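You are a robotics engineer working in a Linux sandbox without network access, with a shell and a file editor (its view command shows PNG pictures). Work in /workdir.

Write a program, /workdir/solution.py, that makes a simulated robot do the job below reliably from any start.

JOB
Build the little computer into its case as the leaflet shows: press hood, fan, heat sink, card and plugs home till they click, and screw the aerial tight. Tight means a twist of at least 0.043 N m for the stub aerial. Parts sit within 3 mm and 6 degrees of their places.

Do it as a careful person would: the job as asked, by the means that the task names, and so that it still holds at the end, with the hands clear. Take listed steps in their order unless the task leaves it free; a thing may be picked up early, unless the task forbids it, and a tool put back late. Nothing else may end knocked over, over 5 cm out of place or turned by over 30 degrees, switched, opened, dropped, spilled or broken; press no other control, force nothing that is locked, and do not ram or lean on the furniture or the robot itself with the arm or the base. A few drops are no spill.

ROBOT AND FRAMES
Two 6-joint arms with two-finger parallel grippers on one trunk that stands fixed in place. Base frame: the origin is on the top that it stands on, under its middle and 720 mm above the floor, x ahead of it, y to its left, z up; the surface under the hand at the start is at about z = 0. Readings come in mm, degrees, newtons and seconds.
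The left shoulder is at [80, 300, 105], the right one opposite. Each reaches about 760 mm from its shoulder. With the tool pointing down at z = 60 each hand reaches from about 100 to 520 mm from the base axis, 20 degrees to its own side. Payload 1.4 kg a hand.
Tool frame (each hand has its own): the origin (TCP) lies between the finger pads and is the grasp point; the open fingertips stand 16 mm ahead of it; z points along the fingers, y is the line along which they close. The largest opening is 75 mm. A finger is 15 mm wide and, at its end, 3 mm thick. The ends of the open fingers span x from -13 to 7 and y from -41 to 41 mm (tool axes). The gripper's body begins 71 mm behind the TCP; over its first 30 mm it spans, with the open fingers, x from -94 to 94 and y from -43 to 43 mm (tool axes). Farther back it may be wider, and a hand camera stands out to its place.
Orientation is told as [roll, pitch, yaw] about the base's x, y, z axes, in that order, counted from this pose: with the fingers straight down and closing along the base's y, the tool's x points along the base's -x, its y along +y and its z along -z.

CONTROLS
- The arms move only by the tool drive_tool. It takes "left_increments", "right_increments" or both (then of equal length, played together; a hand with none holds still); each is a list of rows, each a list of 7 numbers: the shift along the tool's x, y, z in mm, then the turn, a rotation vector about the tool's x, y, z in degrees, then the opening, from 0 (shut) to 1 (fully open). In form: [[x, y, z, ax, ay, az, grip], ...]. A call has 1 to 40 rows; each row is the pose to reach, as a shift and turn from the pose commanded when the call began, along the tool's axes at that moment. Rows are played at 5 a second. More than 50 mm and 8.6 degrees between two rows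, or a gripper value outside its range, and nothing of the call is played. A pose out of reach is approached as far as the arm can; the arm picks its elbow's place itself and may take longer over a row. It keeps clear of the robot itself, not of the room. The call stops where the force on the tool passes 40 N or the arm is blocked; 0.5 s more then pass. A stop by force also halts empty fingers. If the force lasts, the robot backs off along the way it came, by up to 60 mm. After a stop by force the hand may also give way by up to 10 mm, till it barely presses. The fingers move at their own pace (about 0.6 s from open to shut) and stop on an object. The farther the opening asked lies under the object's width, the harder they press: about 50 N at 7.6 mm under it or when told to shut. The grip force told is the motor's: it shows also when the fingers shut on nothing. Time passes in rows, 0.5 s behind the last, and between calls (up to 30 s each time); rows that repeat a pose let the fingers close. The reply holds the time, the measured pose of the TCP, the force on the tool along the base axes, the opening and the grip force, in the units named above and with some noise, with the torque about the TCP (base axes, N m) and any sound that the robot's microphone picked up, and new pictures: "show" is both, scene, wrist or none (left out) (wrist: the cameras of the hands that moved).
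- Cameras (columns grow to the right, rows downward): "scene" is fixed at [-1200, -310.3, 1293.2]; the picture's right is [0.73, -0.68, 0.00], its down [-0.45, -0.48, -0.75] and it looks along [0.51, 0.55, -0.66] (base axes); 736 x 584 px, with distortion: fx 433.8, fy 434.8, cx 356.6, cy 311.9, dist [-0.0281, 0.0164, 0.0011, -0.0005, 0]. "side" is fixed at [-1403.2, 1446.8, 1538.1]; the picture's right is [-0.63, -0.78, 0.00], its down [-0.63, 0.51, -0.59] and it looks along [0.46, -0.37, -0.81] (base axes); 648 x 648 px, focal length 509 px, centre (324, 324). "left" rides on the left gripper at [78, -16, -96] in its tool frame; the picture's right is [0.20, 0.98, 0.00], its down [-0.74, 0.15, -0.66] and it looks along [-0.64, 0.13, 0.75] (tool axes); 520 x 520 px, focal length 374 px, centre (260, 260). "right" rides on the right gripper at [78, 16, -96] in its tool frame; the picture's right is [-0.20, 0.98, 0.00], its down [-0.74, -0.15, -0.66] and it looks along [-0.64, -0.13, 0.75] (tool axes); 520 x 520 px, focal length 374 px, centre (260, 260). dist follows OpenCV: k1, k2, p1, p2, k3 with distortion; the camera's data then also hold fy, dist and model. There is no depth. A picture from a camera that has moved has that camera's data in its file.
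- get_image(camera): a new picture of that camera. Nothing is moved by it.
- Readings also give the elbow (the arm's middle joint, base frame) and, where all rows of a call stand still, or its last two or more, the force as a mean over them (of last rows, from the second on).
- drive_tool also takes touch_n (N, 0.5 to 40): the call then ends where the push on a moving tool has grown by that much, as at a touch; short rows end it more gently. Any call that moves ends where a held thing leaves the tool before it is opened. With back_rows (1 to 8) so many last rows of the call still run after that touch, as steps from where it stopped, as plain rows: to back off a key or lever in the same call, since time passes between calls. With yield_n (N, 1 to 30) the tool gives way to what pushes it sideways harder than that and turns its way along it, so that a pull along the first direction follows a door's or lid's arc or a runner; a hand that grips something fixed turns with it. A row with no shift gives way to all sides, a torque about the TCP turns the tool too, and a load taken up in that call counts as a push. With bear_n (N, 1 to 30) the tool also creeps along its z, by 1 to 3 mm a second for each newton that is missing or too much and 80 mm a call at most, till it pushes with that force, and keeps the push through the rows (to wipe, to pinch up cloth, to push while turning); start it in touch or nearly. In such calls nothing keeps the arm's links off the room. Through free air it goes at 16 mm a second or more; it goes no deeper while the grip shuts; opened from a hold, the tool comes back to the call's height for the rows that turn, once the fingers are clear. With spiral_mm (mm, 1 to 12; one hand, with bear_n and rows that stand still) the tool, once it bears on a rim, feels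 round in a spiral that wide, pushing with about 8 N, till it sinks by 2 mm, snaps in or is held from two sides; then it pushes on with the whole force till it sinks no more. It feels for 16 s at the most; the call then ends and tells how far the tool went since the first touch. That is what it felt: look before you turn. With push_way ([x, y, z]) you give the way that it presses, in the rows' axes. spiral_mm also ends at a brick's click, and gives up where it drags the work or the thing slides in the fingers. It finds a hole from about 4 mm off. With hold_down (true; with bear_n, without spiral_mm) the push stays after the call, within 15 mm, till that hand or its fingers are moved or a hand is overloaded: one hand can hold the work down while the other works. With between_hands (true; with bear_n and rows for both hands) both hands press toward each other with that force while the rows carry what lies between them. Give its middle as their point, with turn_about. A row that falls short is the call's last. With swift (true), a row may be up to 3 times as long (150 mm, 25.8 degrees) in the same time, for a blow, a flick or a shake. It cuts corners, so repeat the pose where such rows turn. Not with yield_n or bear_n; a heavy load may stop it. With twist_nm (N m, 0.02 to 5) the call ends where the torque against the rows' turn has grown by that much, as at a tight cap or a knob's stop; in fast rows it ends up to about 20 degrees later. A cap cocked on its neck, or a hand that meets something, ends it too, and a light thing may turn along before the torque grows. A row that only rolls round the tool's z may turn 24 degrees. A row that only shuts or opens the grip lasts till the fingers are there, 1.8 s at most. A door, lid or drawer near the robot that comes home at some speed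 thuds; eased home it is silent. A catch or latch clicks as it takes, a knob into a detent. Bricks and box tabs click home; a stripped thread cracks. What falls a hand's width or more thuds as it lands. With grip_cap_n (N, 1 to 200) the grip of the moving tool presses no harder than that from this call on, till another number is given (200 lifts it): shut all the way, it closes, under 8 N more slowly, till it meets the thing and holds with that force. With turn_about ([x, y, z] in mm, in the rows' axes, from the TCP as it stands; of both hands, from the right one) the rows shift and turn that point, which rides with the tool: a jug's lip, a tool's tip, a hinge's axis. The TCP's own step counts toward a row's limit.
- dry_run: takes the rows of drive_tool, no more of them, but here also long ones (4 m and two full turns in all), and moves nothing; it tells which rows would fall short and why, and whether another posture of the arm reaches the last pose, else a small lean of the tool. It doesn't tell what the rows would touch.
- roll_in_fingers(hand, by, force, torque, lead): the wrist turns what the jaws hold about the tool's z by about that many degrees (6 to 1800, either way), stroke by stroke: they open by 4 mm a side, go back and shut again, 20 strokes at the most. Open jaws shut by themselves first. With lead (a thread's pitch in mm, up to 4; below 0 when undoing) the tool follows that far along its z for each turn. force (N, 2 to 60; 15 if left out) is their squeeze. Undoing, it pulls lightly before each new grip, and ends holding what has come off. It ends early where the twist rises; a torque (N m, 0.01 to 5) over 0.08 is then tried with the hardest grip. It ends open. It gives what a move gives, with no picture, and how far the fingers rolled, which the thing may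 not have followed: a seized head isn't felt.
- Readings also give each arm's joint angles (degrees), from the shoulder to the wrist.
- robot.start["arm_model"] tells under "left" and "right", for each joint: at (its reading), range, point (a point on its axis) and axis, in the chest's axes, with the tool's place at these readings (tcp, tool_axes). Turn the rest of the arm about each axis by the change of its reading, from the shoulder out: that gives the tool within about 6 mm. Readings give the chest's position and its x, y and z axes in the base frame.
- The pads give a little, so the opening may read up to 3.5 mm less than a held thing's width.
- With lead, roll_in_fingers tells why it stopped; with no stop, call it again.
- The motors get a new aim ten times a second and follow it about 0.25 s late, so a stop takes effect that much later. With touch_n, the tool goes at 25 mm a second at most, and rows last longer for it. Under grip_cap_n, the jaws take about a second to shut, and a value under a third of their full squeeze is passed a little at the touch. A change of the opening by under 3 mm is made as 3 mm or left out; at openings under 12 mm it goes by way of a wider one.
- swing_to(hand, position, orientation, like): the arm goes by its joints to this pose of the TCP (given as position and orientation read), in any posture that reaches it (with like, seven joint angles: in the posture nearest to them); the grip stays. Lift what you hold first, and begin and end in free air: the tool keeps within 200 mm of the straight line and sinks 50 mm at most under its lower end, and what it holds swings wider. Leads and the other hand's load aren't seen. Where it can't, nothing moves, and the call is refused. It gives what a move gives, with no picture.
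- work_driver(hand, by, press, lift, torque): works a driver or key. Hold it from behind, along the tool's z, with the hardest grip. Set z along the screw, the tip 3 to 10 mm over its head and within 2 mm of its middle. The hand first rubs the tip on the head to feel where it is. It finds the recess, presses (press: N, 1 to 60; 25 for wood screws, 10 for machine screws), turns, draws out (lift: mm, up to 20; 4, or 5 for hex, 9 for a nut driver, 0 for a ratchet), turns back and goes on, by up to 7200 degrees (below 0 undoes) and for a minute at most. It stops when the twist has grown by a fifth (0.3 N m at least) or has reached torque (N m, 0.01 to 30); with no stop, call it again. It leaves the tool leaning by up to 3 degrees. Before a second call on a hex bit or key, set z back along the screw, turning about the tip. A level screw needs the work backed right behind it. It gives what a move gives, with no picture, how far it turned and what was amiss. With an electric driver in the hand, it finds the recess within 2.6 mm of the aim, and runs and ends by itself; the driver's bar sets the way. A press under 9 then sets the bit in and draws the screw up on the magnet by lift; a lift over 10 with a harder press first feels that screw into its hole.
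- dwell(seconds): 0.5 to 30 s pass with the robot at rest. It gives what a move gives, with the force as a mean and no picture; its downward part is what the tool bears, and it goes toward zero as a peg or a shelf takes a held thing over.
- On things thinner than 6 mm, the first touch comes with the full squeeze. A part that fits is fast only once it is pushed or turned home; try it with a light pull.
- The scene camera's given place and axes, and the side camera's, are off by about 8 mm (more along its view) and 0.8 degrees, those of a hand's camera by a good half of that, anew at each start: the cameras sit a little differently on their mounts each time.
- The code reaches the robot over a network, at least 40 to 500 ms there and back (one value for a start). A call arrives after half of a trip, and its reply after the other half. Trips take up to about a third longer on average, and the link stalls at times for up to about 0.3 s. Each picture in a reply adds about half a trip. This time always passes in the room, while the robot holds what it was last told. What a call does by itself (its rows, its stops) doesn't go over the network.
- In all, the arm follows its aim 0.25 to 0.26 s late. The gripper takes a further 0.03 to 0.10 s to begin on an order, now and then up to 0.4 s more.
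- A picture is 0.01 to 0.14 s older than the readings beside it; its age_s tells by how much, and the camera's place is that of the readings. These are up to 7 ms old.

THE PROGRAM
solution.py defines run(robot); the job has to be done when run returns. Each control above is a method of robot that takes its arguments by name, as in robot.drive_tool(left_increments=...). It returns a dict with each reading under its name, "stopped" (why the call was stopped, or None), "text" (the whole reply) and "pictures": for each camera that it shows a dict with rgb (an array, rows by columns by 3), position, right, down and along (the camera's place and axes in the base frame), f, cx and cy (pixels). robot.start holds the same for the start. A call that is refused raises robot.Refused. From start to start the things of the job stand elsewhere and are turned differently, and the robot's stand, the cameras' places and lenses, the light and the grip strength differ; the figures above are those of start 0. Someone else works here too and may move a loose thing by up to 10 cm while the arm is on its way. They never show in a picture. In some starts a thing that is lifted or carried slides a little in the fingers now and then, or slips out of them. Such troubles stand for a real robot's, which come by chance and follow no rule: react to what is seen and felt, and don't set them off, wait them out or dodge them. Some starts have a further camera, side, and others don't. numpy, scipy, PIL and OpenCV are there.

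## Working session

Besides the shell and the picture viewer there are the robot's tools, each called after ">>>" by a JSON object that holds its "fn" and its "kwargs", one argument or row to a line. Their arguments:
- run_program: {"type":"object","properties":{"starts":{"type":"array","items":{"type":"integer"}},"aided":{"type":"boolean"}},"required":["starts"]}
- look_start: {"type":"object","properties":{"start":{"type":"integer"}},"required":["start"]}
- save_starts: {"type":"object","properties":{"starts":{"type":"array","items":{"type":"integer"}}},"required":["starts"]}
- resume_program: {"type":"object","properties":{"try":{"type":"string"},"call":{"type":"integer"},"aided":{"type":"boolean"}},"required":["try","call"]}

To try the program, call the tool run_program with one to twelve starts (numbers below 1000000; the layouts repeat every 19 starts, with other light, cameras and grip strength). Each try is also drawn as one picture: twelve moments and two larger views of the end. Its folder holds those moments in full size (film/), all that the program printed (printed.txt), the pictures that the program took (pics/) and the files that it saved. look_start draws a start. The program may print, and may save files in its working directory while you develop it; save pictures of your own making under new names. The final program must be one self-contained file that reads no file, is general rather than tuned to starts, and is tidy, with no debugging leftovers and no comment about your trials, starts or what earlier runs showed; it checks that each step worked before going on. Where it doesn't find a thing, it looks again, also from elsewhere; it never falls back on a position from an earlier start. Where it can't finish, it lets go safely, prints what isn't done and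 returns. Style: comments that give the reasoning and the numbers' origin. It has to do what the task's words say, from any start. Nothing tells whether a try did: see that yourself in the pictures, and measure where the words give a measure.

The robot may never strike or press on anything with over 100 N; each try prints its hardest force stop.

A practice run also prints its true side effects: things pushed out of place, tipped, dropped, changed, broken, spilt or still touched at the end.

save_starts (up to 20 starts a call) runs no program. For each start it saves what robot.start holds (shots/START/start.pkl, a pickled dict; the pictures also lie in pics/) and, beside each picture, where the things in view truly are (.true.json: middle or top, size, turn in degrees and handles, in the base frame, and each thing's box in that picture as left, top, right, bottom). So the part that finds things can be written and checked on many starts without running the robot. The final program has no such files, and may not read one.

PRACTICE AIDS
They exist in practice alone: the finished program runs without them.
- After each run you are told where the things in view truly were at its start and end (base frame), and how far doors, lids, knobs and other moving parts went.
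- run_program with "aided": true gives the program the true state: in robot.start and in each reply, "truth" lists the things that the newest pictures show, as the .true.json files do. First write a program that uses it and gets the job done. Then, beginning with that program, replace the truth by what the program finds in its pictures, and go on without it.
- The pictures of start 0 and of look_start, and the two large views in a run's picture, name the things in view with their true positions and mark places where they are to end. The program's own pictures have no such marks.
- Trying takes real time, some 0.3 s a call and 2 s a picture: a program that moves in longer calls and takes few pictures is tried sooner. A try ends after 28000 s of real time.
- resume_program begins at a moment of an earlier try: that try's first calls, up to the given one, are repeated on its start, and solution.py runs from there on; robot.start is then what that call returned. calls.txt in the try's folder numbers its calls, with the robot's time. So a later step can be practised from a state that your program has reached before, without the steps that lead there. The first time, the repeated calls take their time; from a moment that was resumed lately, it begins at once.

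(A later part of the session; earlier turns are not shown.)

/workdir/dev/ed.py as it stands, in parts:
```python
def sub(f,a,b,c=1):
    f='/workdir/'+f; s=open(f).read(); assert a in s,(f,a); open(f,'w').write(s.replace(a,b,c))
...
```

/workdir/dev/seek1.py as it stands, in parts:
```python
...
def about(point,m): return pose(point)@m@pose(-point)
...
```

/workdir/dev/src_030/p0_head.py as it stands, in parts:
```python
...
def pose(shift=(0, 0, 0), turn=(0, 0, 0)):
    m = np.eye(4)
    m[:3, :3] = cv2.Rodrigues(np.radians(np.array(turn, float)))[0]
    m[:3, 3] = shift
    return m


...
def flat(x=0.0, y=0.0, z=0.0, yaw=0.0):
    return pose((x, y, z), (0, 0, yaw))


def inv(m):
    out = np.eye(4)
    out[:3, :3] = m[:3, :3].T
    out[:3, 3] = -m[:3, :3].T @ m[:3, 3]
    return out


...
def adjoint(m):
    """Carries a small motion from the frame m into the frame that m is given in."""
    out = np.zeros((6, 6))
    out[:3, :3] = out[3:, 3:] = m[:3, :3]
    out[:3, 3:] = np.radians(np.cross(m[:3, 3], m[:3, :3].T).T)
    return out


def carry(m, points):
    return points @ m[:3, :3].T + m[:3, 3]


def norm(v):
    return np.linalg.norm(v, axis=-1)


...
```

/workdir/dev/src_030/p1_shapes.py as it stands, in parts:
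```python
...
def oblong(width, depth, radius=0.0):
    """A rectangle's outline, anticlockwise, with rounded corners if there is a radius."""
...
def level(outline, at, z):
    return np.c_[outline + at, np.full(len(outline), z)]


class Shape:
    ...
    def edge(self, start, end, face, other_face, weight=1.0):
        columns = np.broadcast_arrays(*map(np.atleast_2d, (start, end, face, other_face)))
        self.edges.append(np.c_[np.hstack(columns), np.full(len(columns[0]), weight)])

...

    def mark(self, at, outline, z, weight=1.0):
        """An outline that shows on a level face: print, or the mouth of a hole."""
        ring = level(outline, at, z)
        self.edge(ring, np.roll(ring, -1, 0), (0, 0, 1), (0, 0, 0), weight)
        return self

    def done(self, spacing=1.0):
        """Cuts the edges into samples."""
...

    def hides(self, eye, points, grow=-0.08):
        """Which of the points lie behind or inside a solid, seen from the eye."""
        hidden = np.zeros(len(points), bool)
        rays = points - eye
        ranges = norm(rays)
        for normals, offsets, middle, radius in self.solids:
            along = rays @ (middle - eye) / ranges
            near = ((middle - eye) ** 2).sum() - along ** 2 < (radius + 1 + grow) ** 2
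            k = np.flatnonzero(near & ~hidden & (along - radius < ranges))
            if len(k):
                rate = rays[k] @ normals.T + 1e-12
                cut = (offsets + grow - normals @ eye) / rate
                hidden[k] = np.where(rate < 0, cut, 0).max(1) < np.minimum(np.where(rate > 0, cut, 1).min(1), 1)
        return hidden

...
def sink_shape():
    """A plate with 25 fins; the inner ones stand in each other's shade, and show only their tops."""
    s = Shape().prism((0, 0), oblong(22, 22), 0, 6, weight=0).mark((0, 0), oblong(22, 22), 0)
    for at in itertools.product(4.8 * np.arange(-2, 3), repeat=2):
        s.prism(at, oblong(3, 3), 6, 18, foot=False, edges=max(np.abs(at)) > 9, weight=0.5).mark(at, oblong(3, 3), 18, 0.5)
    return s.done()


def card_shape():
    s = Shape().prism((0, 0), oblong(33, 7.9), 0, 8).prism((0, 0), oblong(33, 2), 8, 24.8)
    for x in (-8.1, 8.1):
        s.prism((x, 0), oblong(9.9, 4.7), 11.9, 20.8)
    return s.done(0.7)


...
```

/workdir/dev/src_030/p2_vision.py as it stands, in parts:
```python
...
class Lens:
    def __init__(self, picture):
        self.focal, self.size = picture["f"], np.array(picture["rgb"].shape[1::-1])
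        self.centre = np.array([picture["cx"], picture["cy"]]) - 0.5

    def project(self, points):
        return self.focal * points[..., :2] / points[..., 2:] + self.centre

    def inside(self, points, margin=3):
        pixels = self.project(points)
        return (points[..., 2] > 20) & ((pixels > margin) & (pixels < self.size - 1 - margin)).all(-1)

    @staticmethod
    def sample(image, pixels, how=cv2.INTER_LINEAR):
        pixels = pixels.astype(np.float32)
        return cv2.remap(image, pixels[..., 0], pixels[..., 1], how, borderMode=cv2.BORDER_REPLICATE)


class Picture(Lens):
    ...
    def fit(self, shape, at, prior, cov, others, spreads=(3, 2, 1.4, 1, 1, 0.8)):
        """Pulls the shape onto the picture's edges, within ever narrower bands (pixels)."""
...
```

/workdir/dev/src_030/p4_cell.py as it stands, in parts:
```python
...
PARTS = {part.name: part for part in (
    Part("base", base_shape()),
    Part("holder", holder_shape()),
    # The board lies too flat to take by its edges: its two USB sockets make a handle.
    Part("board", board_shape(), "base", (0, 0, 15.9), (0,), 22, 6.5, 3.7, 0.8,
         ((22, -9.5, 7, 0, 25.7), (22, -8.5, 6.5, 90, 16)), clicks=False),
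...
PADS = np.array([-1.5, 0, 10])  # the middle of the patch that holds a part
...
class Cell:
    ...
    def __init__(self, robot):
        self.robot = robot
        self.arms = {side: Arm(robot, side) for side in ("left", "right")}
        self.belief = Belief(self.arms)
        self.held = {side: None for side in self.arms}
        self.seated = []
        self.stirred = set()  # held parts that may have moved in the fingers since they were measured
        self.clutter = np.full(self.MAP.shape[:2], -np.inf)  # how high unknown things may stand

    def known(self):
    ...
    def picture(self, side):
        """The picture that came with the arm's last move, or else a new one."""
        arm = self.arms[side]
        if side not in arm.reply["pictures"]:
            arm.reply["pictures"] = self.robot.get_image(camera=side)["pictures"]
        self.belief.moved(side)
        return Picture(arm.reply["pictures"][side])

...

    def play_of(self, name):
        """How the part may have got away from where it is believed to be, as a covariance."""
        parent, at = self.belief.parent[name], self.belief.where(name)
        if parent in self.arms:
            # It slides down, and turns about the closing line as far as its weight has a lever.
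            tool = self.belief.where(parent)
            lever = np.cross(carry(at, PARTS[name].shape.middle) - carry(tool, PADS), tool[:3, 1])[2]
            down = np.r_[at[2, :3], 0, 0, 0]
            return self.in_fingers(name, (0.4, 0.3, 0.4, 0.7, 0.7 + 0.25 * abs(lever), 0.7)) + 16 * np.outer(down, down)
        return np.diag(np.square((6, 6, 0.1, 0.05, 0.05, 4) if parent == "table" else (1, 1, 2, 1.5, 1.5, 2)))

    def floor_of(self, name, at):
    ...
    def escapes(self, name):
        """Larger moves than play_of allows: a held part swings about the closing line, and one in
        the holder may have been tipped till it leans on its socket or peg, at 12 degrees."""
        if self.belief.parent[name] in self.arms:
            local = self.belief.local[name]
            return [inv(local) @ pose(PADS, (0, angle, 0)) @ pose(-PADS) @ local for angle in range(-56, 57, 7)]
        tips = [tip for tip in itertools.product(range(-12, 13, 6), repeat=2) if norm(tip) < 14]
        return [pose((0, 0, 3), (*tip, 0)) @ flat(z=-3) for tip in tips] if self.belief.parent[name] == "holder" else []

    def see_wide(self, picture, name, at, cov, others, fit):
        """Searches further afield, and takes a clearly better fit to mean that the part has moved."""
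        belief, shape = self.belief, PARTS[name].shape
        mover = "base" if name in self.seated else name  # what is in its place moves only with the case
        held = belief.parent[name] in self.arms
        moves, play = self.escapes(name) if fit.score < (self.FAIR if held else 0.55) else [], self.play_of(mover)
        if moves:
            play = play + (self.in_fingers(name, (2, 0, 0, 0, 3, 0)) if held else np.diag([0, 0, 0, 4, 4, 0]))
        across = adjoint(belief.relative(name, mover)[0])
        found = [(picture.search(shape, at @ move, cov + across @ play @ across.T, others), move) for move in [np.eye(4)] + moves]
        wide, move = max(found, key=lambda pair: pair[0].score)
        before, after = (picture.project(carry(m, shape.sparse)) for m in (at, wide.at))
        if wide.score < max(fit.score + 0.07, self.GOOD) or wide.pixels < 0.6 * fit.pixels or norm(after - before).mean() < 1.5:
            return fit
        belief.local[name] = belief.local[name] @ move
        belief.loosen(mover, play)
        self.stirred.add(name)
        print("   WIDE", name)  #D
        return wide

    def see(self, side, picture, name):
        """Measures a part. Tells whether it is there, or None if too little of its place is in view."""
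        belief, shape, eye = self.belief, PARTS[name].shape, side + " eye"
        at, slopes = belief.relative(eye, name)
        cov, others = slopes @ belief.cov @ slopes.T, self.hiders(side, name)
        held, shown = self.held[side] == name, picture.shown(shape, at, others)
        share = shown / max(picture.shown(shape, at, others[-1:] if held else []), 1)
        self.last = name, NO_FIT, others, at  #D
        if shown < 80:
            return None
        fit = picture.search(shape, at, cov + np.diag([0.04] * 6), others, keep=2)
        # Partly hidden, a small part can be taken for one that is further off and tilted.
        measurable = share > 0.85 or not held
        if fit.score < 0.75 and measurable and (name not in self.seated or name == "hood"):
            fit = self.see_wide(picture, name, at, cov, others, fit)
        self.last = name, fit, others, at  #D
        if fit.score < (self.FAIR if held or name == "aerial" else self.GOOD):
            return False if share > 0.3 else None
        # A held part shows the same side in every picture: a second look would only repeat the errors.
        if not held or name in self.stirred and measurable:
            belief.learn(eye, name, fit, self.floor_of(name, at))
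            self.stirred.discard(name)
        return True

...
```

View /tmp/a.png

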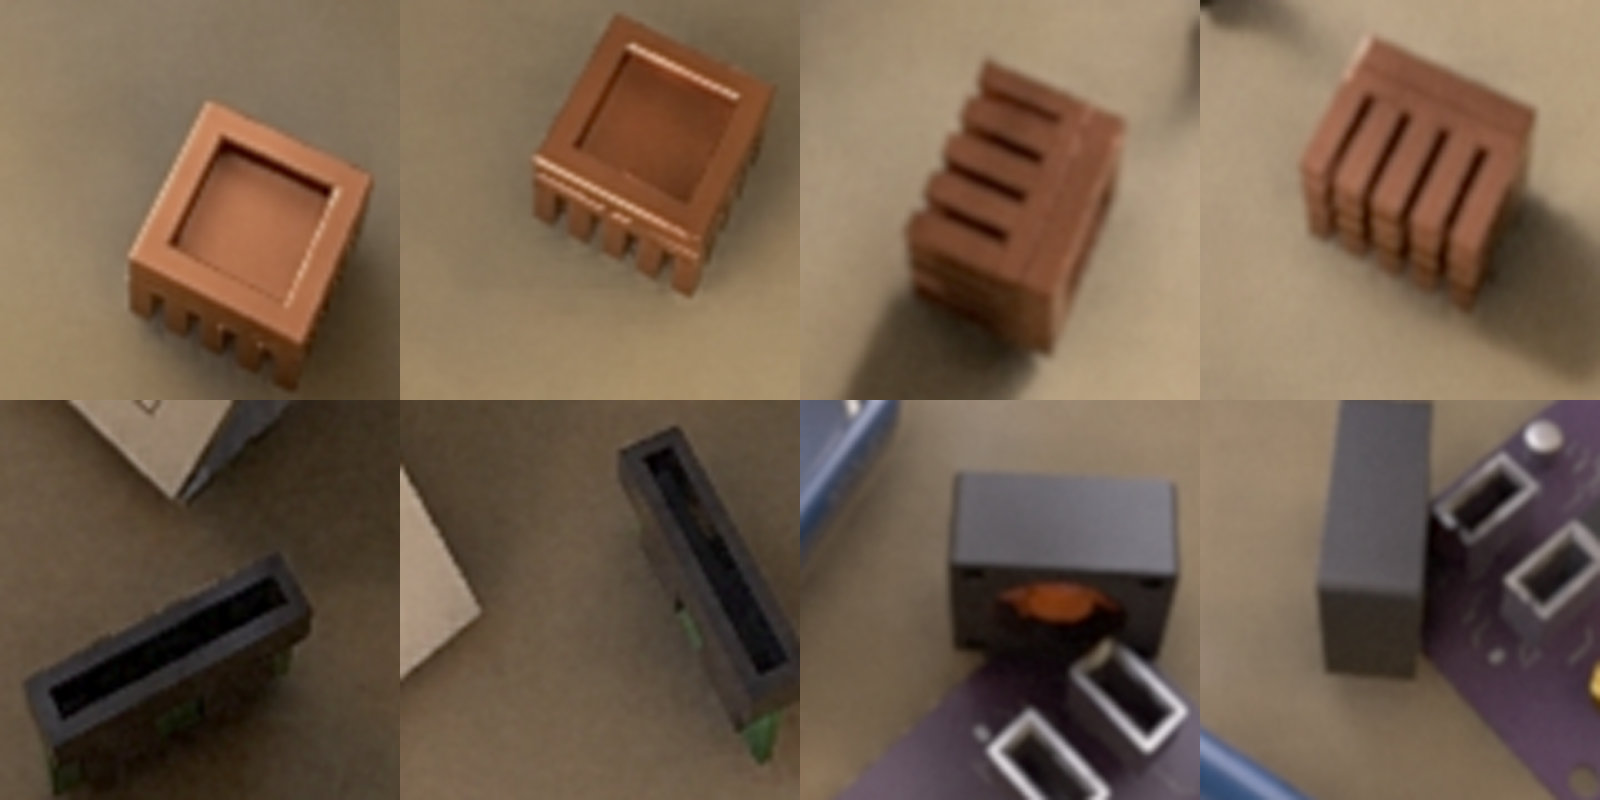

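```bash
cd /workdir/dev; cat ed.py; cat > _e.py <<'EOF'
from ed import *
f='src/p0_head.py'
sub(f,'''def inv(m):''','''def about(point, turn):
    return pose(point, turn) @ pose(-point)


def inv(m):''')
f='src/p1_shapes.py'
sub(f,'''    def mark(self, at, outline, z, weight=1.0):
        """An outline that shows on a level face: print, or the mouth of a hole."""
        ring = level(outline, at, z)
        self.edge(ring, np.roll(ring, -1, 0), (0, 0, 1), (0, 0, 0), weight)''','''    def mark(self, at, outline, z, weight=1.0, up=1):
        """An outline that shows on a face that looks up or down: print, or the mouth of a hole."""
        ring = level(outline, at, z)
        self.edge(ring, np.roll(ring, -1, 0), (0, 0, up), (0, 0, 0), weight)''')
sub(f,'''    def hides(self, eye, points, grow=-0.08):''','''    def heights(self, at):
        """The lowest and the highest z of the shape at this pose."""
        z = self.points @ at[2, :3] + at[2, 3]
        return z.min(), z.max()

    def hides(self, eye, points, grow=-0.08):''')
sub(f,'''0, 6, weight=0).mark((0, 0), oblong(22, 22), 0)
''','''0, 6, weight=0).mark((0, 0), oblong(22, 22), 0)
    s.mark((0, 0), oblong(22, 22), 0, up=-1).mark((0, 0), oblong(14.4, 14.4), 0, up=-1)
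''')
sub(f,'''    return s.done(0.7)''','''    return s.mark((0, 0), oblong(28.4, 3.8), 0, up=-1).done(0.7)''')
f='src/p2_vision.py'
sub(f,'''    @staticmethod
    def sample(''','''    def apart(self, shape, at, other_at):
        """How far apart two poses of a shape look, in pixels."""
        return norm(self.project(carry(at, shape.sparse)) - self.project(carry(other_at, shape.sparse))).mean()

    @staticmethod
    def sample(''')
f='src/p4_cell.py'
sub(f,'''        self.stirred = set()  # held parts that may have moved in the fingers since they were measured
''','''        self.stirred = set()  # held parts that may have moved in the fingers since they were measured
        self.fallen = set()   # loose parts that may lie any way up
''')
sub(f,'''        return np.diag(np.square((6, 6, 0.1, 0.05, 0.05, 4) if parent == "table" else (1, 1, 2, 1.5, 1.5, 2)))
''','''        if name in self.fallen:
            return self.on_table(name, (4, 4, 1, 3, 3, 4))
        return np.diag(np.square((6, 6, 0.1, 0.05, 0.05, 4) if parent == "table" else (1, 1, 2, 1.5, 1.5, 2)))
''')
sub(f,'''    def play_of(self, name):''','''    def on_table(self, name, spread):
        """The covariance of a loose part whose middle is in doubt by so much, in the table's axes."""
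        at = self.belief.local[name]
        to_part = adjoint(inv(at) @ pose(carry(at, PARTS[name].shape.middle)))
        return to_part @ np.diag(np.square(spread)) @ to_part.T

    def play_of(self, name):''')
sub(f,'''[inv(local) @ pose(PADS, (0, angle, 0)) @ pose(-PADS) @ local for''','''[inv(local) @ about(PADS, (0, angle, 0)) @ local for''')
sub(f,'''[pose((0, 0, 3), (*tip, 0)) @ flat(z=-3) for tip in tips]''','''[about(np.array([0, 0, 3]), (*tip, 0)) for tip in tips]''')
sub(f,'''        before, after = (picture.project(carry(m, shape.sparse)) for m in (at, wide.at))
        if wide.score < max(fit.score + 0.07, self.GOOD) or wide.pixels < 0.6 * fit.pixels or norm(after - before).mean() < 1.5:
            return fit
''','''        # A held part that has not moved is found within 2.3 pixels; a small slide is in reach of the first fit too.
        slid = held and picture.apart(shape, at, fit.at) > 2.5
        if wide.score < max(fit.score + (-0.03 if slid else 0.07), self.GOOD) or wide.pixels < 0.6 * fit.pixels or picture.apart(shape, at, wide.at) < 1.5:
            return fit
''')
sub(f,'''        if fit.score < 0.75 and measurable and (name not in self.seated or name == "hood"):''','''        doubtful = fit.score < 0.75 or held and picture.apart(shape, at, fit.at) > 2.5
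        if doubtful and measurable and (name not in self.seated or name == "hood"):''')
EOF
grep -n "def sub" -A12 ed.py >/dev/null; python _e.py && python build.py dev
```

```text
def sub(f,a,b,c=1):
    f='/workdir/'+f; s=open(f).read(); assert a in s,(f,a); open(f,'w').write(s.replace(a,b,c))
def cut(f,a,b,new):
    """replace from a up to (not including) b; b None = end"""
    f='/workdir/'+f; s=open(f).read(); i=s.index(a); j=len(s) if b is None else s.index(b,i+1); open(f,'w').write(s[:i]+new+s[j:])
```

```bash
cd /workdir; ls; ls dev src; wc -l src/*
```

```text
dev
pics
runs
shots
solution.py
src
start0
dev:
__pycache__
_e.py
_t.py
_t2.py
arm0.py
ba.py
ba_case base.pkl
ba_case hood.pkl
ba_computer board.pkl
ba_cooling fan.pkl
ba_heat sink.pkl
ba_plug holder.pkl
ba_servo card.pkl
bias.py
build.py
crops.py
drops.pkl
drops.py
ed.py
feas.py
fing.pkl
fing.py
fits.py
hooks.py
kerr.py
kerr2.py
kin.py
lag.py
lay.txt
m1.py
main.py
old_p6.txt
ovs.py
pm.py
probe.py
probe2.py
probe3.py
rec.py
rp.py
rplug.py
seek1.py
shape.py
sheet.py
src_027
src_030
stiff.py
surveys
sv.py
viz.py

src:
p0_head.py
p1_shapes.py
p2_vision.py
p3_arm.py
p4_cell.py
p5_find.py
p6_plan.py
p7_job.py
   105 src/p0_head.py
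   235 src/p1_shapes.py
   200 src/p2_vision.py
   323 src/p3_arm.py
   335 src/p4_cell.py
   179 src/p5_find.py
   175 src/p6_plan.py
   415 src/p7_job.py
  1967 total
Run 016: built-in spiral (3 mm, 8 N) does not move the part at all (friction). Misses land flat: fan 5.0, card 5.1, aerial ~6.2, plugs ~10. Radial drift in straight descents = J3/J4 out of step + slip after contact -> final descent by shoulder (J2) alone.
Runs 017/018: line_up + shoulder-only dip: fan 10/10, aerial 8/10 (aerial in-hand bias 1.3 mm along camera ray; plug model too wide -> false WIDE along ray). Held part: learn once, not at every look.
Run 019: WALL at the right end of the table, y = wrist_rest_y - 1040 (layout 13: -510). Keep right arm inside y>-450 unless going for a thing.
```

```bash
cd /workdir; cat src/p0_head.py src/p1_shapes.py
```

```text
"""Build the little computer into its case, in the leaflet's order.

The arms' readings are off by millimetres and degrees, far more than the parts' chamfers allow.
So everything is done by sight: edge models of the parts are fitted to the hand cameras' pictures,
and one Kalman filter turns these fits into the places of the parts and the errors of the arms.
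A part is lined up over its place in one picture with that place, pressed home, and looked at again.
Lengths are in mm and angles in degrees throughout.
"""
import functools
import itertools
from dataclasses import dataclass

import cv2
import numpy as np
from scipy.optimize import nnls

cv2.setNumThreads(1)


class Trouble(Exception):
    """A step that did not work; the message says what was seen or felt."""


class Slid(Trouble):
    """A part has turned in the fingers, so the plan for it no longer holds."""


class Missing(Trouble):
    """A thing is not where it was, and has to be looked for."""


# ---------------------------------------------------------------------------------------------
# Rigid motions, as 4 x 4 matrices. A small one is also a 6-vector: shift, then rotation vector.

def pose(shift=(0, 0, 0), turn=(0, 0, 0)):
    m = np.eye(4)
    m[:3, :3] = cv2.Rodrigues(np.radians(np.array(turn, float)))[0]
    m[:3, 3] = shift
    return m


def frame(axes, origin):
    """A pose from axes (as columns) that were told with rounding."""
    u, _, v = np.linalg.svd(axes)
    m = pose(origin)
    m[:3, :3] = u @ v
    return m


def flat(x=0.0, y=0.0, z=0.0, yaw=0.0):
    return pose((x, y, z), (0, 0, yaw))


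def about(point, turn):
    return pose(point, turn) @ pose(-point)


def inv(m):
    out = np.eye(4)
    out[:3, :3] = m[:3, :3].T
    out[:3, 3] = -m[:3, :3].T @ m[:3, 3]
    return out


def step(d):
    return pose(d[:3], d[3:])


def diff(a, b):
    """The 6-vector d, in the axes of a, with a @ step(d) = b."""
    m = inv(a) @ b
    return np.concatenate([m[:3, 3], np.degrees(cv2.Rodrigues(m[:3, :3])[0].ravel())])


def adjoint(m):
    """Carries a small motion from the frame m into the frame that m is given in."""
    out = np.zeros((6, 6))
    out[:3, :3] = out[3:, 3:] = m[:3, :3]
    out[:3, 3:] = np.radians(np.cross(m[:3, 3], m[:3, :3].T).T)
    return out


def carry(m, points):
    return points @ m[:3, :3].T + m[:3, 3]


def norm(v):
    return np.linalg.norm(v, axis=-1)


def unit(v):
    return v / np.maximum(norm(v), 1e-12)[..., None]


def wrap(angle):
    return (angle + 180) % 360 - 180


def raised(tool, rise, slant=False):
    """The tool so much higher: straight over where it is, or with slant back along its fingers."""
    return pose(rise * tool[:3, 2] / min(tool[2, 2], -0.5) if slant else (0, 0, rise)) @ tool


DOWN = pose(turn=(0, 180, 0))  # the tool at roll, pitch and yaw 0
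WIDEST = 75.0  # the opening at grip 1


# ---------------------------------------------------------------------------------------------
# Shapes: edges to look for, and convex solids that hide edges and stand in the hand's way.

CORNERS = ((1, 1), (-1, 1), (-1, -1), (1, -1))


def oblong(width, depth, radius=0.0):
    """A rectangle's outline, anticlockwise, with rounded corners if there is a radius."""
    if not radius:
        return np.multiply(CORNERS, (width / 2, depth / 2))
    arcs = np.pi / 2 * (np.arange(4)[:, None] + np.linspace(0, 1, 4))
    centres = oblong(width - 2 * radius, depth - 2 * radius)[:, None]
    return (centres + radius * np.stack([np.cos(arcs), np.sin(arcs)], -1)).reshape(-1, 2)


def circle(diameter, sides=16, turn=0.0):
    angles = np.radians(turn + 360 * np.arange(sides) / sides)
    return diameter / 2 * np.c_[np.cos(angles), np.sin(angles)]


def level(outline, at, z):
    return np.c_[outline + at, np.full(len(outline), z)]


class Shape:
    def __init__(self):
        self.edges, self.solids = [], []

    def edge(self, start, end, face, other_face, weight=1.0):
        columns = np.broadcast_arrays(*map(np.atleast_2d, (start, end, face, other_face)))
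        self.edges.append(np.c_[np.hstack(columns), np.full(len(columns[0]), weight)])

    def hull(self, rings, foot=True, solid=True, edges=True, hollow=False, weight=1.0):
        """A convex body through a stack of rings, or with hollow a hole of that form."""
        after = [np.roll(ring, -1, 0) for ring in rings]
        sides = [unit(np.cross(after[i + 1] - rings[i], rings[i + 1] - after[i])) for i in range(len(rings) - 1)]
        bottom, top = (unit(np.cross(rings[i], after[i]).sum(0)) for i in (0, -1))
        faces = [-bottom] + [-side if hollow else side for side in sides] + [top]
        if edges:
            for i in range(0 if foot else 1, len(rings)):
                self.edge(rings[i], after[i], faces[i], faces[i + 1], weight)
        if edges and not hollow:
            for low, high, side in zip(rings, rings[1:], sides):
                self.edge(low, high, side, np.roll(side, 1, 0), weight)
        if solid and not hollow:
            points, normals = np.concatenate(rings), np.concatenate(sides + [[-bottom, top]])
            middle = (points.max(0) + points.min(0)) / 2
            self.solids.append((normals, (points @ normals.T).max(0), middle, norm(points - middle).max()))
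        return self

    def loft(self, at, levels, **how):
        return self.hull([level(outline, at, z) for z, outline in levels], **how)

    def prism(self, at, outline, low, high, **how):
        return self.loft(at, [(low, outline), (high, outline)], **how)

    def turned(self, at, profile, **how):
        return self.loft(at, [(z, circle(diameter)) for z, diameter in profile], **how)

    def mark(self, at, outline, z, weight=1.0, up=1):
        """An outline that shows on a face that looks up or down: print, or the mouth of a hole."""
        ring = level(outline, at, z)
        self.edge(ring, np.roll(ring, -1, 0), (0, 0, up), (0, 0, 0), weight)
        return self

    def done(self, spacing=1.0):
        """Cuts the edges into samples."""
        edges = np.concatenate(self.edges)
        lengths = norm(edges[:, 3:6] - edges[:, :3])
        counts = np.maximum(np.round(lengths / spacing), 1).astype(int)
        part = np.concatenate([(np.arange(n) + 0.5) / n for n in counts])
        start, end, self.face, self.other_face, weight = np.split(np.repeat(edges, counts, 0), [3, 6, 9, 12], 1)
        self.points, self.way = start + (end - start) * part[:, None], unit(end - start)
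        self.length, self.weight = np.repeat(lengths / counts, counts), weight[:, 0]
        # A crease of 45 degrees or more shows by itself, a softer one only on the outline.
        self.sharp = (self.face * self.other_face).sum(1) < 0.72
        self.low, self.high = self.points.min(0), self.points.max(0)
        self.middle, self.radius = (self.low + self.high) / 2, norm(self.high - self.low) / 2
        # One sample for each 4 mm cube is enough to tell how near two shapes come.
        self.sparse = self.points[np.unique(np.round(self.points / 4), axis=0, return_index=True)[1]]
        return self

    def heights(self, at):
        """The lowest and the highest z of the shape at this pose."""
        z = self.points @ at[2, :3] + at[2, 3]
        return z.min(), z.max()

    def hides(self, eye, points, grow=-0.08):
        """Which of the points lie behind or inside a solid, seen from the eye."""
        hidden = np.zeros(len(points), bool)
        rays = points - eye
        ranges = norm(rays)
        for normals, offsets, middle, radius in self.solids:
            along = rays @ (middle - eye) / ranges
            near = ((middle - eye) ** 2).sum() - along ** 2 < (radius + 1 + grow) ** 2
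            k = np.flatnonzero(near & ~hidden & (along - radius < ranges))
            if len(k):
                rate = rays[k] @ normals.T + 1e-12
                cut = (offsets + grow - normals @ eye) / rate
                hidden[k] = np.where(rate < 0, cut, 0).max(1) < np.minimum(np.where(rate > 0, cut, 1).min(1), 1)
        return hidden

    def distance(self, points, most):
        """How near the points come to a solid (never too much), counted up to most."""
        for normals, offsets, middle, radius in self.solids:
            near = points[norm(points - middle) < radius + most]
            if len(near):
                most = min(most, (near @ normals.T - offsets).max(1).min())
        return most


def gap(a, at_a, b, at_b, most):
    """The room between two placed shapes, counted up to most."""
    b_in_a = inv(at_a) @ at_b
    if norm(carry(b_in_a, b.middle) - a.middle) > a.radius + b.radius + most:
        return most
    return b.distance(carry(inv(b_in_a), a.sparse), a.distance(carry(b_in_a, b.sparse), most))


# The sizes below were measured in close pictures from several sides, to about 0.1 mm. Each part's
# origin is under its middle; put together, all have the base's axes, with its FRONT mark at -y.

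def base_shape():
    s = Shape().prism((0, 0), oblong(149.1, 99.6, 7.4), 2.7, 10)
    s.prism((3.4, 0), oblong(57, 30), 10, 15.9, foot=False)
    for a, b in CORNERS:
        s.turned((39 * a, 23.5 * b), [(10, 7.8), (15.9, 7.8)])
        s.turned((39 * a, 23.5 * b), [(15.9, 3.9), (21.2, 3.9), (23, 1.7)], foot=False)
    for a in (1, -1):
        s.turned((53 * a, 16 * a), [(10, 6), (15.6, 6), (19, 2.6)])
        s.mark((26.3 * a, 0), np.array([[0, -45.7], [4, -35], [-4, -35]]), 10, weight=2)
    return s.done()


def board_shape():
    s = Shape().prism((0, 0), oblong(88, 56, 2.1), 0, 1.9)
    for a, b in CORNERS:
        s.mark((39 * a, 23.5 * b), circle(5), 1.9)
    s.loft((-18, -8), [(1.9, oblong(13.8, 13.8)), (4.8, oblong(13.8, 13.8)), (6, oblong(12.2, 12.2))])
    s.loft((-14, 19), [(1.9, oblong(27.9, 3.3)), (7, oblong(27.9, 3.3)), (8, oblong(27, 1.6))])
    for y in (0, -17):
        s.prism((22.05, y), oblong(16, 8.7), 1.9, 15.3)
    s.prism((26, 18), circle(8.8, 6, 30), 1.9, 8.7)
    s.turned((26, 18), [(8.7, 5), (15.2, 5), (16.9, 3.1)], foot=False)
    s.turned((3.1, -20.9), [(1.9, 5.8), (9.6, 5.8)])
    s.prism((-39.9, 0), oblong(7.7, 9.8), 1.9, 5.4)
    s.prism((3.9, -2.1), oblong(8.2, 11.8), 1.9, 3.2, foot=False)
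    return s.done()


def sink_shape():
    """A plate with 25 fins; the inner ones stand in each other's shade, and show only their tops."""
    s = Shape().prism((0, 0), oblong(22, 22), 0, 6, weight=0).mark((0, 0), oblong(22, 22), 0)
    s.mark((0, 0), oblong(22, 22), 0, up=-1).mark((0, 0), oblong(14.4, 14.4), 0, up=-1)
    for at in itertools.product(4.8 * np.arange(-2, 3), repeat=2):
        s.prism(at, oblong(3, 3), 6, 18, foot=False, edges=max(np.abs(at)) > 9, weight=0.5).mark(at, oblong(3, 3), 18, 0.5)
    return s.done()


def card_shape():
    s = Shape().prism((0, 0), oblong(33, 7.9), 0, 8).prism((0, 0), oblong(33, 2), 8, 24.8)
    for x in (-8.1, 8.1):
        s.prism((x, 0), oblong(9.9, 4.7), 11.9, 20.8)
    return s.mark((0, 0), oblong(28.4, 3.8), 0, up=-1).done(0.7)


def hood_shape():
    s = Shape().prism((0, 0), oblong(117.7, 58.7, 3), 35.2, 37.8, solid=False)
    s.prism((24, 0), oblong(28, 51), 35.2, 37.8, hollow=True)
    for at, size in (((-24, 0), (68, 58.7)), ((48, 0), (20, 58.7)), ((24, 27.4), (30, 3.8)), ((24, -27.4), (30, 3.8))):
        s.prism(at, oblong(*size), 35.2, 37.8, edges=False)  # the roof round the window
    s.mark((-18, -8), circle(25, 32), 37.8)
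    for a, b in CORNERS:
        s.turned((-18 + 13 * a, -8 + 13 * b), [(37.8, 2.9), (43, 2.9), (43.8, 1.4)])
    for a in (1, -1):
        s.prism((57.2 * a, 0), oblong(3.6, 58.2), 9.5, 35.2, foot=False)
        s.prism((53.1 * a, 0), oblong(12, 58.5), 0, 9.5)
    return s.done()


def fan_shape():
    s = Shape().prism((0, 0), oblong(34, 34, 2), 0, 14.9, solid=False)
    s.prism((0, 0), oblong(34, 34, 2), 0, 13.4, edges=False)
    for a, b in CORNERS:
        s.mark((13 * a, 13 * b), circle(3.8), 14.9)
    return s.mark((0, 0), circle(21.5, 32), 14.9).mark((0, 0), circle(9.9, 24), 13.5).done()


def aerial_shape():
    s = Shape().turned((0, 0), [(0, 10.6), (8, 10.6)])
    for profile in ([(8, 10.8), (50.6, 10.8)], [(50.6, 10.8), (57, 7.8)], [(57, 7.8), (90, 6.3), (92, 4.4)]):
        s.turned((0, 0), profile, foot=False)
    return s.done()


def plug_shape(height):
    """A metal end, a body with edges rounded by 2 mm, and a dark band that stands a little proud."""
    arc = [(2 * np.sin(a), oblong(14 + 4 * np.cos(a), 4.35 + 4 * np.cos(a), 2 * np.cos(a) + 0.05)) for a in np.radians([0, 30, 60, 90])]
    s = Shape().prism((0, 0), oblong(12, 4.5), 0, 10.6, weight=0.5)
    s.loft((0, 0), [(12.5 - z, outline) for z, outline in arc[::-1]] + [(height - 2 + z, outline) for z, outline in arc])
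    return s.prism((0, 0), oblong(18.4, 8.75, 2), height - 11.2, height - 9.6, solid=False, weight=0.6).done()


def holder_shape():
    s = Shape().prism((0, 0), oblong(110, 80), 0, 11.8)
    for x in (-28, 28):
        s.prism((x, -20), oblong(21.7, 14.3), 11.8, 22)
    return s.done()


@functools.lru_cache(40)
def hand_shape(opening):
    """The fingers at this opening, with their carriages and the gripper's body behind them."""
    def section(z, side):
        back = (16 - z) / 72
        inner, outer = 3.6 * back - 0.35, np.interp(-z, [-16, 11, 56], [2.84, 7.3, 25.3])
        front, rear = 4.8 + 1.24 * back, -7.8 - 62.6 * back
        ring = np.array([[front, inner, z], [front, outer, z], [rear, inner + 2, z], [rear, inner, z]])
        ring[:, 1] = side * (ring[:, 1] + opening / 2)
        return ring[::side]

    s = Shape()
    for side in (1, -1):
        s.hull([section(-11, side), section(16, side)], foot=False)
        s.hull([section(-56, side), section(-11, side)], edges=False)
        low, high = section(-50, side), section(-11, side)
        faces = unit(np.cross(np.roll(high, -1, 0) - low, high - np.roll(low, -1, 0)))
        s.edge(low, high, faces, np.roll(faces, 1, 0))
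    # Weight 0: these only hide things and take up room. The body's size is the data sheet's.
    s.prism((-39, 0), oblong(110, opening + 76), -75, -54, weight=0)
    s.prism((-39, 0), oblong(110, 100), -190, -75, weight=0)
    s.prism((78, 0), oblong(40, 70), -125, -73, solid=False, weight=0)
    return s.done(1.5)
```

```bash
cd /workdir; cat src/p2_vision.py
```

```text
# ---------------------------------------------------------------------------------------------
# Pictures: fitting a shape's edges to those that a picture shows.

class Lens:
    def __init__(self, picture):
        self.focal, self.size = picture["f"], np.array(picture["rgb"].shape[1::-1])
        self.centre = np.array([picture["cx"], picture["cy"]]) - 0.5

    def project(self, points):
        return self.focal * points[..., :2] / points[..., 2:] + self.centre

    def inside(self, points, margin=3):
        pixels = self.project(points)
        return (points[..., 2] > 20) & ((pixels > margin) & (pixels < self.size - 1 - margin)).all(-1)

    def apart(self, shape, at, other_at):
        """How far apart two poses of a shape look, in pixels."""
        return norm(self.project(carry(at, shape.sparse)) - self.project(carry(other_at, shape.sparse))).mean()

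    @staticmethod
    def sample(image, pixels, how=cv2.INTER_LINEAR):
        pixels = pixels.astype(np.float32)
        return cv2.remap(image, pixels[..., 0], pixels[..., 1], how, borderMode=cv2.BORDER_REPLICATE)


class Picture(Lens):
    FAINT = 0.06  # the contrast, as a part of the brightness for each pixel, of an edge that counts half

    def __init__(self, picture):
        super().__init__(picture)
        self.rgb = picture["rgb"]  #D
        self.image = cv2.GaussianBlur(picture["rgb"].astype(np.float32) / 255, (0, 0), 0.6)
        self.gx, self.gy = (cv2.Scharr(self.image, cv2.CV_32F, *way) / 32 for way in ((1, 0), (0, 1)))
        self.light = self.image.mean(2) + 0.08
        self.maps, self.colours = None, {}

    def tint(self):
        """The logarithms of red to green, of blue to green and of brightness, less the table's,
        which takes out the camera's colour cast. The table is the commonest colour near its tan."""
        logs = np.log(self.image + 0.03)
        tint = np.dstack([logs[..., 0] - logs[..., 1], logs[..., 2] - logs[..., 1], logs.mean(2)])
        some, table = tint[::4, ::4].reshape(-1, 3), np.array([0.16, -0.26, 0])
        for width in (0.12, 0.08, 0.05, 0.05):
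            table = np.average(some, 0, np.exp(-0.5 * (norm((some - table)[:, :2]) / width) ** 2) + 1e-12)
        return tint - table.astype(np.float32)

    def likeness(self, colour):
        """How like the colour each pixel is, or one within two pixels of it (0 to 1)."""
        if colour not in self.colours:
            mean, spread = np.array(colour, np.float32)
            self.colours[colour] = cv2.dilate(np.exp(-0.5 * (((self.tint - mean) / spread) ** 2).sum(2)), np.ones((4, 4)))
        return self.colours[colour]

    def bare(self):
        """Where the picture shows nothing but table: roughly its colour, in light or shade, and no
        edge. The leaflets' paper is like that too, but only in patches under 60 pixels wide."""
        plain = np.hypot(norm(self.gx), norm(self.gy)) < self.FAINT * self.light
        tan = norm((cv2.blur(self.tint, (3, 3))[..., :2] - (0.04, -0.04)) / (0.16, 0.17)) < 1
        mask = cv2.morphologyEx(np.uint8(plain & tan), cv2.MORPH_OPEN, np.ones((7, 7)))
        patches = cv2.connectedComponents(mask)[1]
        return np.uint8(np.isin(patches, patches[cv2.distanceTransform(np.pad(mask, 1), cv2.DIST_L2, 3)[1:-1, 1:-1] > 30]))

    def visible(self, shape, at, others):
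        """The edge samples in view, for a shape at this pose to the camera and the others round it."""
        eye = inv(at)[:3, 3]
        to_eye = unit(eye - shape.points)
        a, b = (to_eye * shape.face).sum(1), (to_eye * shape.other_face).sum(1)
        k = np.flatnonzero(np.where(shape.sharp, np.maximum(a, b) > 0.06, a * b < 0) & (shape.weight > 0))
        k = k[self.inside(carry(at, shape.points[k]))]
        k = k[~shape.hides(eye, shape.points[k])]
        for other, other_at, grow in others:
            back = inv(other_at)
            k = k[~other.hides(back[:3, 3], carry(back @ at, shape.points[k]), grow)]
        return k

    def lines(self, shape, at, k):
        """For these samples: place to the camera, pixel, normal in the picture, and weight in pixels."""
        points = carry(at, shape.points[k])
        pixels = self.project(points)
        along = 10 * (self.project(points + 0.1 * shape.way[k] @ at[:3, :3].T) - pixels)
        return points, pixels, unit(along)[:, ::-1] * (-1, 1), norm(along) * shape.length[k] * shape.weight[k]

    def shown(self, shape, at, others):
        """The length of the edges in view, in pixels."""
        return self.lines(shape, at, self.visible(shape, at, others))[3].sum()

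    def match(self, pixels, normals, spread):
        """How far along each normal the likeliest edge lies, and how sure it is (0 to 1)."""
        reach = np.ceil(2.2 * spread + 1)
        offsets = np.arange(-reach, reach + 0.01, 0.5)
        at = pixels[:, None] + offsets[:, None] * normals[:, None]
        gx, gy = (self.sample(g, at, cv2.INTER_CUBIC) for g in (self.gx, self.gy))
        nx, ny = normals.T[..., None, None]
        across, along = norm(gx * nx + gy * ny), norm(gy * nx - gx * ny)[:, 1:-1]
        a, b, c = across[:, :-2], across[:, 1:-1], across[:, 2:]
        peaks = offsets[1:-1] + 0.25 * np.clip((a - c) / np.minimum(a - 2 * b + c, -1e-9), -1, 1)
        contrast = np.maximum(b - 1.2 * along, 0) / self.sample(self.light, at)[:, 1:-1]
        sure = ((b >= a) & (b > c)) * contrast ** 2 / (contrast ** 2 + self.FAINT ** 2)
        merit = sure * (1 + 1.5 * np.minimum(contrast, 0.5)) * np.exp(-0.5 * (peaks / spread) ** 2)
        best = np.arange(len(merit)), merit.argmax(1)
        return peaks[best], sure[best]

    def slopes(self, points, normals, at):
        """How each sample moves along its normal, in pixels, for a small motion of the shape."""
        g = np.c_[normals, -(normals * points[:, :2]).sum(1) / points[:, 2]] * (self.focal / points[:, 2:])
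        return np.c_[g @ at[:3, :3], np.radians(np.cross(points - at[:3, 3], g) @ at[:3, :3])]

    def fit(self, shape, at, prior, cov, others, spreads=(3, 2, 1.4, 1, 1, 0.8)):
        """Pulls the shape onto the picture's edges, within ever narrower bands (pixels)."""
        stiffness = np.linalg.inv(cov)
        for i, spread in enumerate(spreads):
            if i % 3 == 0:
                k = self.visible(shape, at, others)
            if len(k) < 20:
                return NO_FIT
            points, pixels, normals, weight = self.lines(shape, at, k)
            miss, sure = self.match(pixels, normals, spread)
            slopes, pull, d = self.slopes(points, normals, at), stiffness @ diff(at, prior), np.zeros(6)
            for _ in range(3):
                # Blur ties neighbouring pixels together: three of them count as one measurement.
                w = sure * weight / 3 / ((spread / 2) ** 2 + (miss - slopes @ d) ** 2)
                info = slopes.T @ (slopes * w[:, None])
                d = np.linalg.solve(info + stiffness, slopes.T @ (w * miss) + pull)
            at = at @ step(d)
        miss = miss - slopes @ d
        score = np.average(sure * np.exp(-0.5 * (miss / 0.7) ** 2), weights=weight)
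        return Fit(at, float(score), float(weight.sum()), info, slopes.T @ (w * miss))

    def edge_maps(self):
        """For each of 12 directions, how much nearer an edge of it lies than is usual thereabouts."""
        if self.maps is None:
            xx, xy, yy = ((a * b).sum(2) for a, b in ((self.gx, self.gx), (self.gx, self.gy), (self.gy, self.gy)))
            power = np.hypot(xx - yy, 2 * xy)
            sure = power / (power + (1.3 * self.FAINT * self.light) ** 2)
            heading = np.arctan2(2 * xy, xx - yy)
            self.maps = []
            for angle in np.arange(12) * np.pi / 6:
                m = sure * np.maximum(3 * np.cos(heading - np.float32(angle)) - 2, 0)
                m = cv2.GaussianBlur(cv2.dilate(m, np.ones((2, 2))), (0, 0), 1.0)
                self.maps.append(m - 0.7 * cv2.blur(m, (15, 15)))
        return self.maps

    def slide(self, shape, at, cov, k, reach, samples=150):
        """The best match of the edge samples k within reach pixels, and the likeliest pose that gives it."""
        k = k[self.inside(carry(at, shape.points[k]))]
        if len(k) < 20:
            return 0.0, at
        points, pixels, normals, weight = self.lines(shape, at, k)
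        picks = np.searchsorted(np.cumsum(weight), (np.arange(samples) + 0.5) / samples * weight.sum())
        ways = np.round(np.arctan2(normals[picks, 1], normals[picks, 0]) * 12 / np.pi).astype(int) % 12
        maps, votes = self.edge_maps(), np.zeros((2 * reach + 1, 2 * reach + 1), np.float32)
        for (u, v), way in zip(np.round(pixels[picks] + 0.5).astype(int), ways):
            top, left = max(reach - v, 0), max(reach - u, 0)
            patch = maps[way][v - reach + top:v + reach + 1, u - reach + left:u + reach + 1]
            votes[top:top + patch.shape[0], left:left + patch.shape[1]] += patch
        shift = np.array(np.unravel_index(votes.argmax(), votes.shape))[::-1] - reach
        middle = carry(inv(at), points[picks].mean(0))
        goal = self.project(carry(at, middle)) + shift
        for _ in range(3):
            point = carry(at, middle)
            slopes = self.slopes(np.array([point, point]), np.eye(2), at)
            at = at @ step(cov @ slopes.T @ np.linalg.solve(slopes @ cov @ slopes.T, goal - self.project(point)))
        return float(votes.max()) / samples, at

    def search(self, shape, at, cov, others, keep=3):
        """Fits a shape that may be further off than fit reaches: up to 2.5 deviations of cov."""
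        points = carry(at, shape.sparse)
        points = points[self.inside(points)]
        if len(points) < 5:
            return NO_FIT
        root = np.linalg.cholesky(cov)
        moves = np.stack([self.slopes(points, np.tile(way, (len(points), 1)), at) @ root for way in np.eye(2)], 1)
        reach = int(np.clip(3 * np.linalg.norm(moves.mean(0), 2), 4, 70))
        # Sliding covers any shift in the picture. What is left over (mostly turn and size) is
        # tried in steps of 2.5 pixels or more, along the two ways in which it is largest.
        _, sizes, ways = np.linalg.svd((moves - moves.mean(0)).reshape(-1, 6) / np.sqrt(len(points)), False)
        counts = np.minimum(np.floor(sizes[:2] + 0.2), (5, 2))
        strides = 2.5 / np.maximum(counts + 0.5, 1)
        k = self.visible(shape, at, others)
        slid = [self.slide(shape, at @ step(root @ ((mix * strides) @ ways[:2])), cov, k, reach)
                for mix in itertools.product(*(np.arange(-n, n + 1) for n in counts))]
        slid.sort(key=lambda found: -found[0])
        widest = max(3.0, 2.5 * sizes[2], *(strides * sizes[:2]))
        spreads = np.geomspace(widest, 0.8, 4 + round(3 * np.log(widest)))
        return max((self.fit(shape, start, at, cov, others, spreads) for _, start in slid[:keep]), key=lambda fit: fit.score)


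@dataclass
class Fit:
    at: np.ndarray    # the shape's pose to the camera
    score: float      # the part of its visible edges that the picture bears out
    pixels: float     # the length of these edges
    info: np.ndarray  # what the picture alone tells of the pose (inverse covariance) ...
    pull: np.ndarray  # ... and where it would move it (times info)


NO_FIT = Fit(np.eye(4), 0.0, 0.0, np.zeros((6, 6)), np.zeros(6))
```

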